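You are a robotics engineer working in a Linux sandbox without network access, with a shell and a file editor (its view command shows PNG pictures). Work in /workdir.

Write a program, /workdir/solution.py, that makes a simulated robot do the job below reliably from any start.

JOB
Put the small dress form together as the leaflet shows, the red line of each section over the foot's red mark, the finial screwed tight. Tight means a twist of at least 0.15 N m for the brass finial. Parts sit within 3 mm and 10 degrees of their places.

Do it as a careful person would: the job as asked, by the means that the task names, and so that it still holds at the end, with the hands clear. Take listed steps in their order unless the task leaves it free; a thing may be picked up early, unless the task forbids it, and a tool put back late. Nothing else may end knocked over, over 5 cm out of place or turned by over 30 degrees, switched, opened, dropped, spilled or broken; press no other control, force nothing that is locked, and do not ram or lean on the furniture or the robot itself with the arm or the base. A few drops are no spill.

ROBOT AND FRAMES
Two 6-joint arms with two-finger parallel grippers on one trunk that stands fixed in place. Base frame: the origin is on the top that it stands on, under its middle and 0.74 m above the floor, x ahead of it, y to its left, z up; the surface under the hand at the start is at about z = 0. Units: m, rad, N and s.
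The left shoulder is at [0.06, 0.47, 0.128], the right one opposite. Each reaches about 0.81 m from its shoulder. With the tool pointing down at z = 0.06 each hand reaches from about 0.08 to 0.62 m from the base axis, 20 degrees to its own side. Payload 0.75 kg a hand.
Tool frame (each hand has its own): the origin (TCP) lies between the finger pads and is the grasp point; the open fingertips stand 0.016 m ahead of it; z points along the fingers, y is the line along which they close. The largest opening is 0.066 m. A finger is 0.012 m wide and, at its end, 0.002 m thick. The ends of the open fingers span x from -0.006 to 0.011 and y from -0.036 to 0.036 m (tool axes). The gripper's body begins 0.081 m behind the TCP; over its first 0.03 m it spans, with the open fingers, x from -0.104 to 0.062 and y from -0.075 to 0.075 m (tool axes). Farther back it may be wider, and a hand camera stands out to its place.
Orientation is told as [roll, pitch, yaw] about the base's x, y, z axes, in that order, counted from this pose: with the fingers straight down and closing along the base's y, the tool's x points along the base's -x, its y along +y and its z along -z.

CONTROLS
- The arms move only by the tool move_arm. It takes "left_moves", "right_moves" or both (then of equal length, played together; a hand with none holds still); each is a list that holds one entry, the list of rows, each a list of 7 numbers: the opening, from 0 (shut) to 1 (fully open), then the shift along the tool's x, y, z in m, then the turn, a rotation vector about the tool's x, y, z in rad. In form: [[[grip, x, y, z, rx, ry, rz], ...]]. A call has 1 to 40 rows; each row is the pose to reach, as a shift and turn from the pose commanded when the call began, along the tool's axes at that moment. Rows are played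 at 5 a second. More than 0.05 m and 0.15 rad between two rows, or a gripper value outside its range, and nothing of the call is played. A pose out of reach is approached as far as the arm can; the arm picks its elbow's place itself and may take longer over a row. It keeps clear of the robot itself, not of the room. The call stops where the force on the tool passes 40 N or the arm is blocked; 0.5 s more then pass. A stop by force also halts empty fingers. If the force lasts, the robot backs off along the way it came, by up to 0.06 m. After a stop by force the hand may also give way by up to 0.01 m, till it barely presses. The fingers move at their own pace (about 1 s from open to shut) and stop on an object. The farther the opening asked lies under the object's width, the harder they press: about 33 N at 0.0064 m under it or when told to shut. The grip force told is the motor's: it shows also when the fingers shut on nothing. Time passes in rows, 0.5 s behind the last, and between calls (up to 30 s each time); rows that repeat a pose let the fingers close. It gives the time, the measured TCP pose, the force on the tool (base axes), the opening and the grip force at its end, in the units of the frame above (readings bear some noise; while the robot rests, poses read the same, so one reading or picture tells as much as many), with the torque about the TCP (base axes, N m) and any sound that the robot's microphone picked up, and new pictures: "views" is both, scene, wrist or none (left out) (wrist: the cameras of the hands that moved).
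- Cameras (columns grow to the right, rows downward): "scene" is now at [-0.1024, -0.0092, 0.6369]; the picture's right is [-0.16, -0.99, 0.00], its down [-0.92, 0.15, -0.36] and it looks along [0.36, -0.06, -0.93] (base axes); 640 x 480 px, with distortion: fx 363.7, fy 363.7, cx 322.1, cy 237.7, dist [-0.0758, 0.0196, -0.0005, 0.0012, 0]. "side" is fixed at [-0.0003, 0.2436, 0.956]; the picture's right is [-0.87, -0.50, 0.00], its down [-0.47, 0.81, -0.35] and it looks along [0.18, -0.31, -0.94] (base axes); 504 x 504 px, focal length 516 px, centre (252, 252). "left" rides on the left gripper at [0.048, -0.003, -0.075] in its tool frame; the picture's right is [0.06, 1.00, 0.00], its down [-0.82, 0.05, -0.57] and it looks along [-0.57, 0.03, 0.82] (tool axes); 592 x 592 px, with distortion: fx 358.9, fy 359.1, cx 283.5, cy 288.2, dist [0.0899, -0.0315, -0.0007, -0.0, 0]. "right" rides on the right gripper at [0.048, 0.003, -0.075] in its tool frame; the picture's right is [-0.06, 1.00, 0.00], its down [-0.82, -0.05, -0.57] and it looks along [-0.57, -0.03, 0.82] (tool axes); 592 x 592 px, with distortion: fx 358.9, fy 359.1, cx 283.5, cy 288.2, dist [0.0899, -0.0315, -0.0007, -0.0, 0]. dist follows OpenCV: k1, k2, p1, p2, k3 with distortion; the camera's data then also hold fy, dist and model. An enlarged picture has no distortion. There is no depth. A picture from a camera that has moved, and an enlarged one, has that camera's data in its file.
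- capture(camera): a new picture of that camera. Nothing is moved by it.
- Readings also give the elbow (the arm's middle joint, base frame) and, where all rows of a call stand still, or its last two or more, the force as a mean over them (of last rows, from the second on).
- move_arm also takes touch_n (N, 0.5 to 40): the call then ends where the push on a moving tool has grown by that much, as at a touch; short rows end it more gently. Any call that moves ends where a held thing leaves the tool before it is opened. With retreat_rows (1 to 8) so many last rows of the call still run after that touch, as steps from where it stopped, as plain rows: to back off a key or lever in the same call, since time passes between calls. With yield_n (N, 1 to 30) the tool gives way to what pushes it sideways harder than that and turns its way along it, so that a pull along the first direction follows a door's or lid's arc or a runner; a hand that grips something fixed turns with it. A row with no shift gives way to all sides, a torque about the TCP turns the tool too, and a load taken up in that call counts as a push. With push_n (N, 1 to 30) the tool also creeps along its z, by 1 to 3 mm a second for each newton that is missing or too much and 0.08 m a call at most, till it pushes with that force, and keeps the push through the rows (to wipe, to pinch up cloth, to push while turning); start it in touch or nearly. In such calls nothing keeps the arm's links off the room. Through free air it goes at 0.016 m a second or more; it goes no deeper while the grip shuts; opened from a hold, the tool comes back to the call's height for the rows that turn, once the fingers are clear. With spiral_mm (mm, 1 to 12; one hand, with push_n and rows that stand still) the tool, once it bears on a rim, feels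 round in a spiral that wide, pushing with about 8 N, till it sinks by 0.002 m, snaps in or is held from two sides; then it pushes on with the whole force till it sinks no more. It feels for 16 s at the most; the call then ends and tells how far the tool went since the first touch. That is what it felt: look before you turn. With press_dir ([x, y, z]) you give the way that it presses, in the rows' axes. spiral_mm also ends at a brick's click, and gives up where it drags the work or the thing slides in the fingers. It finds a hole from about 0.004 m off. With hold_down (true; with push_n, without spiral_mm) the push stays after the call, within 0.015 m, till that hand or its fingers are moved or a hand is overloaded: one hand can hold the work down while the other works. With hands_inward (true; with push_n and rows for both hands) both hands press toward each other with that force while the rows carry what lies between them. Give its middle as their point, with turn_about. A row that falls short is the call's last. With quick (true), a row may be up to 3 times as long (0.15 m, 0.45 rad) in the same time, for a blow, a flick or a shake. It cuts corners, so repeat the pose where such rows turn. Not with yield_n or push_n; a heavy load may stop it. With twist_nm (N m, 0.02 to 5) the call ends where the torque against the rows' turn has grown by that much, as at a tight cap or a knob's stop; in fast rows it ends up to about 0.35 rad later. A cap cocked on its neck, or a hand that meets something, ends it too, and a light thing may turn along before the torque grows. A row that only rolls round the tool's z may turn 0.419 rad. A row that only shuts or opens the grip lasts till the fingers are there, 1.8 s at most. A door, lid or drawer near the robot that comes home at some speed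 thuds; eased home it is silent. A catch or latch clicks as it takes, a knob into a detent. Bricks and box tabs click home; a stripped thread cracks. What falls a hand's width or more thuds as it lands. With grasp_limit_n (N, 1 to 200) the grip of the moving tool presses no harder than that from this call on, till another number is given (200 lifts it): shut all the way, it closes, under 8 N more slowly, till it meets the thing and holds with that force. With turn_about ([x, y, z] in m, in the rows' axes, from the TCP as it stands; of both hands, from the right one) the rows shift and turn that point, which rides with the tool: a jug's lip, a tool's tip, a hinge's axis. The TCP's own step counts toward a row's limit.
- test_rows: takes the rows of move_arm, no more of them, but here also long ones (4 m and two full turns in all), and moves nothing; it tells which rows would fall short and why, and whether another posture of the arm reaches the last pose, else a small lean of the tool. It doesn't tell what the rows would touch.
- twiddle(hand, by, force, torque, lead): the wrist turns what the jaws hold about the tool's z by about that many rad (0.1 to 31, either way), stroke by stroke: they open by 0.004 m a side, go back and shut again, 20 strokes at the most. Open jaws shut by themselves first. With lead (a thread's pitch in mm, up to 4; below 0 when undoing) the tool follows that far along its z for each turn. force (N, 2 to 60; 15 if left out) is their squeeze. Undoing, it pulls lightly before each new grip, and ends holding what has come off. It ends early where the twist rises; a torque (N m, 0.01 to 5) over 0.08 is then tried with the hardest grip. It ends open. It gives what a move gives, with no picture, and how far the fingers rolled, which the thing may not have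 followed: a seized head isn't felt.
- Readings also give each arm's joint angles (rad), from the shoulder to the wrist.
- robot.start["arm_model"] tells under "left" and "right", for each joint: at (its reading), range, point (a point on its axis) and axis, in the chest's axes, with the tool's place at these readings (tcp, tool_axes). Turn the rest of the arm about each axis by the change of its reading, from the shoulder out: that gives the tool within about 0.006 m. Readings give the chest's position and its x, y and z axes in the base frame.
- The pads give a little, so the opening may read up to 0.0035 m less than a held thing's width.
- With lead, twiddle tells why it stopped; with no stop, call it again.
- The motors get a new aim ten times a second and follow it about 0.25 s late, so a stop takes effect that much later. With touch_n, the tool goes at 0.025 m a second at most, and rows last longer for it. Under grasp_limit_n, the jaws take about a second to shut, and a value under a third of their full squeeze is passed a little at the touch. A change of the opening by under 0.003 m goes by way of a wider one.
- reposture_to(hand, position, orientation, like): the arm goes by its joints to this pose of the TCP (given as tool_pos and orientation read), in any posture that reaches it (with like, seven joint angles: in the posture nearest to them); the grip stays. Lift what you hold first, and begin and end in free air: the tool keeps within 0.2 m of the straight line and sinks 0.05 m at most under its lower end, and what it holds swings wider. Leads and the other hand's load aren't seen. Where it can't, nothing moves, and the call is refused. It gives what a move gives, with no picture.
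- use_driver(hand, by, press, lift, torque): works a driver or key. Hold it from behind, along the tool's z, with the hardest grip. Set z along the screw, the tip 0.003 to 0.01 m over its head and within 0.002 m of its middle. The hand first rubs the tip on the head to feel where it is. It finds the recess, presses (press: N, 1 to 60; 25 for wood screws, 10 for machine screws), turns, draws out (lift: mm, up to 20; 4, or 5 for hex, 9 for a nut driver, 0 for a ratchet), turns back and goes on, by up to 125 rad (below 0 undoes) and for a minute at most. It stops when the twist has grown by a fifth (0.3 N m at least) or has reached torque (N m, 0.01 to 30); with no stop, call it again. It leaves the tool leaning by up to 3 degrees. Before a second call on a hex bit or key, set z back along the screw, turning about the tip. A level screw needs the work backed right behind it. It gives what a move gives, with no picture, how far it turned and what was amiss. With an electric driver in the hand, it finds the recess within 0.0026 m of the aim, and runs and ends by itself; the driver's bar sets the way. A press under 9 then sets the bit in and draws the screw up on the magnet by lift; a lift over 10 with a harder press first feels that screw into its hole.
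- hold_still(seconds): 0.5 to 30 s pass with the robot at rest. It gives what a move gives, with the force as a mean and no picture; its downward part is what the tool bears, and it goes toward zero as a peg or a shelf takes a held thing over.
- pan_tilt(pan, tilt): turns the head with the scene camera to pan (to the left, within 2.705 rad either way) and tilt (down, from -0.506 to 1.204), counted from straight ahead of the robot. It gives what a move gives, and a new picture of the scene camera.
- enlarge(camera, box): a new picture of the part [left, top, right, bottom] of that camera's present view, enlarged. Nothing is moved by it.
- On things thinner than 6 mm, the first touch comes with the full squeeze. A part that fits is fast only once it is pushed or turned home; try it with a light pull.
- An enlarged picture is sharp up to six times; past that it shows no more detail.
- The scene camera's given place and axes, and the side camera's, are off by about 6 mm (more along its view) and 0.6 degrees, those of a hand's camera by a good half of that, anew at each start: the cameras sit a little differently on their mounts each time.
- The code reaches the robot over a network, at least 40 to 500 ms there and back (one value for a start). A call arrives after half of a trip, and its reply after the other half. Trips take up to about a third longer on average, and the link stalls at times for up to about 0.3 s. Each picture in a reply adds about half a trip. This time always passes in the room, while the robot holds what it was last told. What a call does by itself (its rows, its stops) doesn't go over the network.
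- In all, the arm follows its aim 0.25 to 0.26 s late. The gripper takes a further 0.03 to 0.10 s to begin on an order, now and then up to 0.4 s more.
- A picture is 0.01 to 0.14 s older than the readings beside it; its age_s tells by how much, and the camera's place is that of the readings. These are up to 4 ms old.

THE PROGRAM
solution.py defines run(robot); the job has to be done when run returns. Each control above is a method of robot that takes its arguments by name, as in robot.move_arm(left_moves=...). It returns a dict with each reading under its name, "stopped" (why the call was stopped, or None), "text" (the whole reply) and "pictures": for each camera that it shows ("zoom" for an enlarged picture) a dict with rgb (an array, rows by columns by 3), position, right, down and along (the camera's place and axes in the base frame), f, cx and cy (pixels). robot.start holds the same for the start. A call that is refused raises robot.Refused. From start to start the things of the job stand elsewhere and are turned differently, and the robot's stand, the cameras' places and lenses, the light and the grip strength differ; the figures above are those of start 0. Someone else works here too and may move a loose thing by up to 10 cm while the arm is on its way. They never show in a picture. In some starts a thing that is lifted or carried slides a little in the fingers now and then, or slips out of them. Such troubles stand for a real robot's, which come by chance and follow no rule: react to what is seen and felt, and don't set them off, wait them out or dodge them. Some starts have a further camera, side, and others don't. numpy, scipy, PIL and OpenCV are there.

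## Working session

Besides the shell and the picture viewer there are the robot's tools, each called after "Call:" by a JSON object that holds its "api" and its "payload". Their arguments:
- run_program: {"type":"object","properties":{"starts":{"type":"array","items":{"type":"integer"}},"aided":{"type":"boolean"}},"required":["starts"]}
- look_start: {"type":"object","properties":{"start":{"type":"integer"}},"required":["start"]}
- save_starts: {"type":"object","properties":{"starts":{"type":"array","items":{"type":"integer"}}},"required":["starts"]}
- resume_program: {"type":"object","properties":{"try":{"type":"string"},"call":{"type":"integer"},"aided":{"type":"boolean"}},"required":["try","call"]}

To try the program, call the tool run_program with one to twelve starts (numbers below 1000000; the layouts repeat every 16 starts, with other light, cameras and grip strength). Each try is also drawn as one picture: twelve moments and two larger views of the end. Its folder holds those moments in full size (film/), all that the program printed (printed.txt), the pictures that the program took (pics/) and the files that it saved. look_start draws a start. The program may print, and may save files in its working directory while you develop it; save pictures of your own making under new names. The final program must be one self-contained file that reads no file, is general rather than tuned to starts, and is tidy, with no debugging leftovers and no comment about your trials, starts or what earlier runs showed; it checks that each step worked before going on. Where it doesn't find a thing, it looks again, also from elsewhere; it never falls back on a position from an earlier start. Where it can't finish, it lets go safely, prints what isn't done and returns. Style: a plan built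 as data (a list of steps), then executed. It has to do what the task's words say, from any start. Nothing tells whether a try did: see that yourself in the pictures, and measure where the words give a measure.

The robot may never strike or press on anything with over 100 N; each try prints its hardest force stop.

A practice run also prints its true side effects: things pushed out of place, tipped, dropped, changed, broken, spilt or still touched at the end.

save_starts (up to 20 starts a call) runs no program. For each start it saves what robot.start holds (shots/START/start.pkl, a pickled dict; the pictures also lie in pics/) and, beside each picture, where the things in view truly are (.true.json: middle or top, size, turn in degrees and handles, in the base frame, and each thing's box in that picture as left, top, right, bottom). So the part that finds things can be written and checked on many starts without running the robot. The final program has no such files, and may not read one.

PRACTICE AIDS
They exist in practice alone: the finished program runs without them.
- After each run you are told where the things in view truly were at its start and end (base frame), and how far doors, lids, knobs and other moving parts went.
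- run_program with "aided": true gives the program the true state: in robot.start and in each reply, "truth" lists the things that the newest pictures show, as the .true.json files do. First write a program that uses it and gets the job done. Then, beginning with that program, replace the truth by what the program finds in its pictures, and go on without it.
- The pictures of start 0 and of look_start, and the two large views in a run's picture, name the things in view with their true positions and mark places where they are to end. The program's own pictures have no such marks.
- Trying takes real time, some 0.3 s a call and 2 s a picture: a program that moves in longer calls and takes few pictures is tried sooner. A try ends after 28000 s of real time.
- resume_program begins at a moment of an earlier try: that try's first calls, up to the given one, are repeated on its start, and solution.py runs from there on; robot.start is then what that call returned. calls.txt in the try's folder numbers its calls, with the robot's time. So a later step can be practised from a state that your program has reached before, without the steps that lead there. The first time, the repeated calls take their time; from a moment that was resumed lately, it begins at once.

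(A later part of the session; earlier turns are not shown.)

View /workdir/runs/049_start160/film.png

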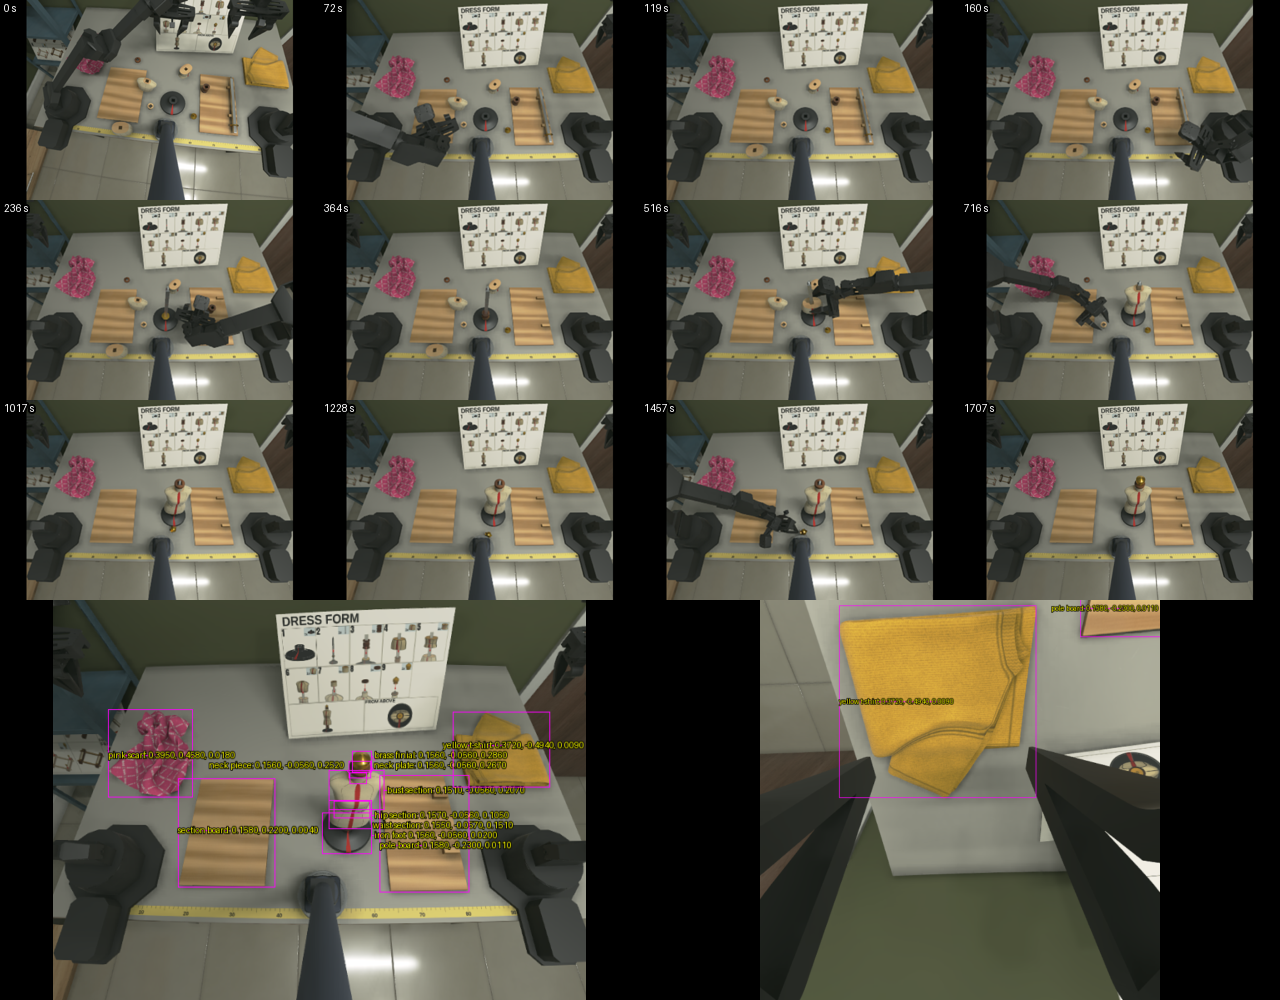

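```bash
cd /workdir; cmp solution.py runs/049_start165/solution.py && echo "same file as run"; grep -c "open(\|pickle\|truth" solution.py; grep -c "left the tool" runs/049_*/printed.txt
```

```text
same file as run
0
runs/049_start154/printed.txt:0
runs/049_start155/printed.txt:0
runs/049_start156/printed.txt:0
runs/049_start157/printed.txt:1
runs/049_start158/printed.txt:0
runs/049_start159/printed.txt:0
runs/049_start160/printed.txt:1
runs/049_start161/printed.txt:0
runs/049_start162/printed.txt:1
runs/049_start163/printed.txt:0
runs/049_start164/printed.txt:0
runs/049_start165/printed.txt:0
```

```bash
cd /workdir && cmp solution.py old/final_a.py && echo "identical to tested build" && python3 -m py_compile solution.py && echo compiles && wc -l solution.py && echo "file access / truth use:" && (grep -nE "open\(|imread|imwrite|pickle|np\.load|np\.save|\"truth\"|'truth'" solution.py || echo none)
```

```text
identical to tested build
compiles
2686 solution.py
file access / truth use:
none
```

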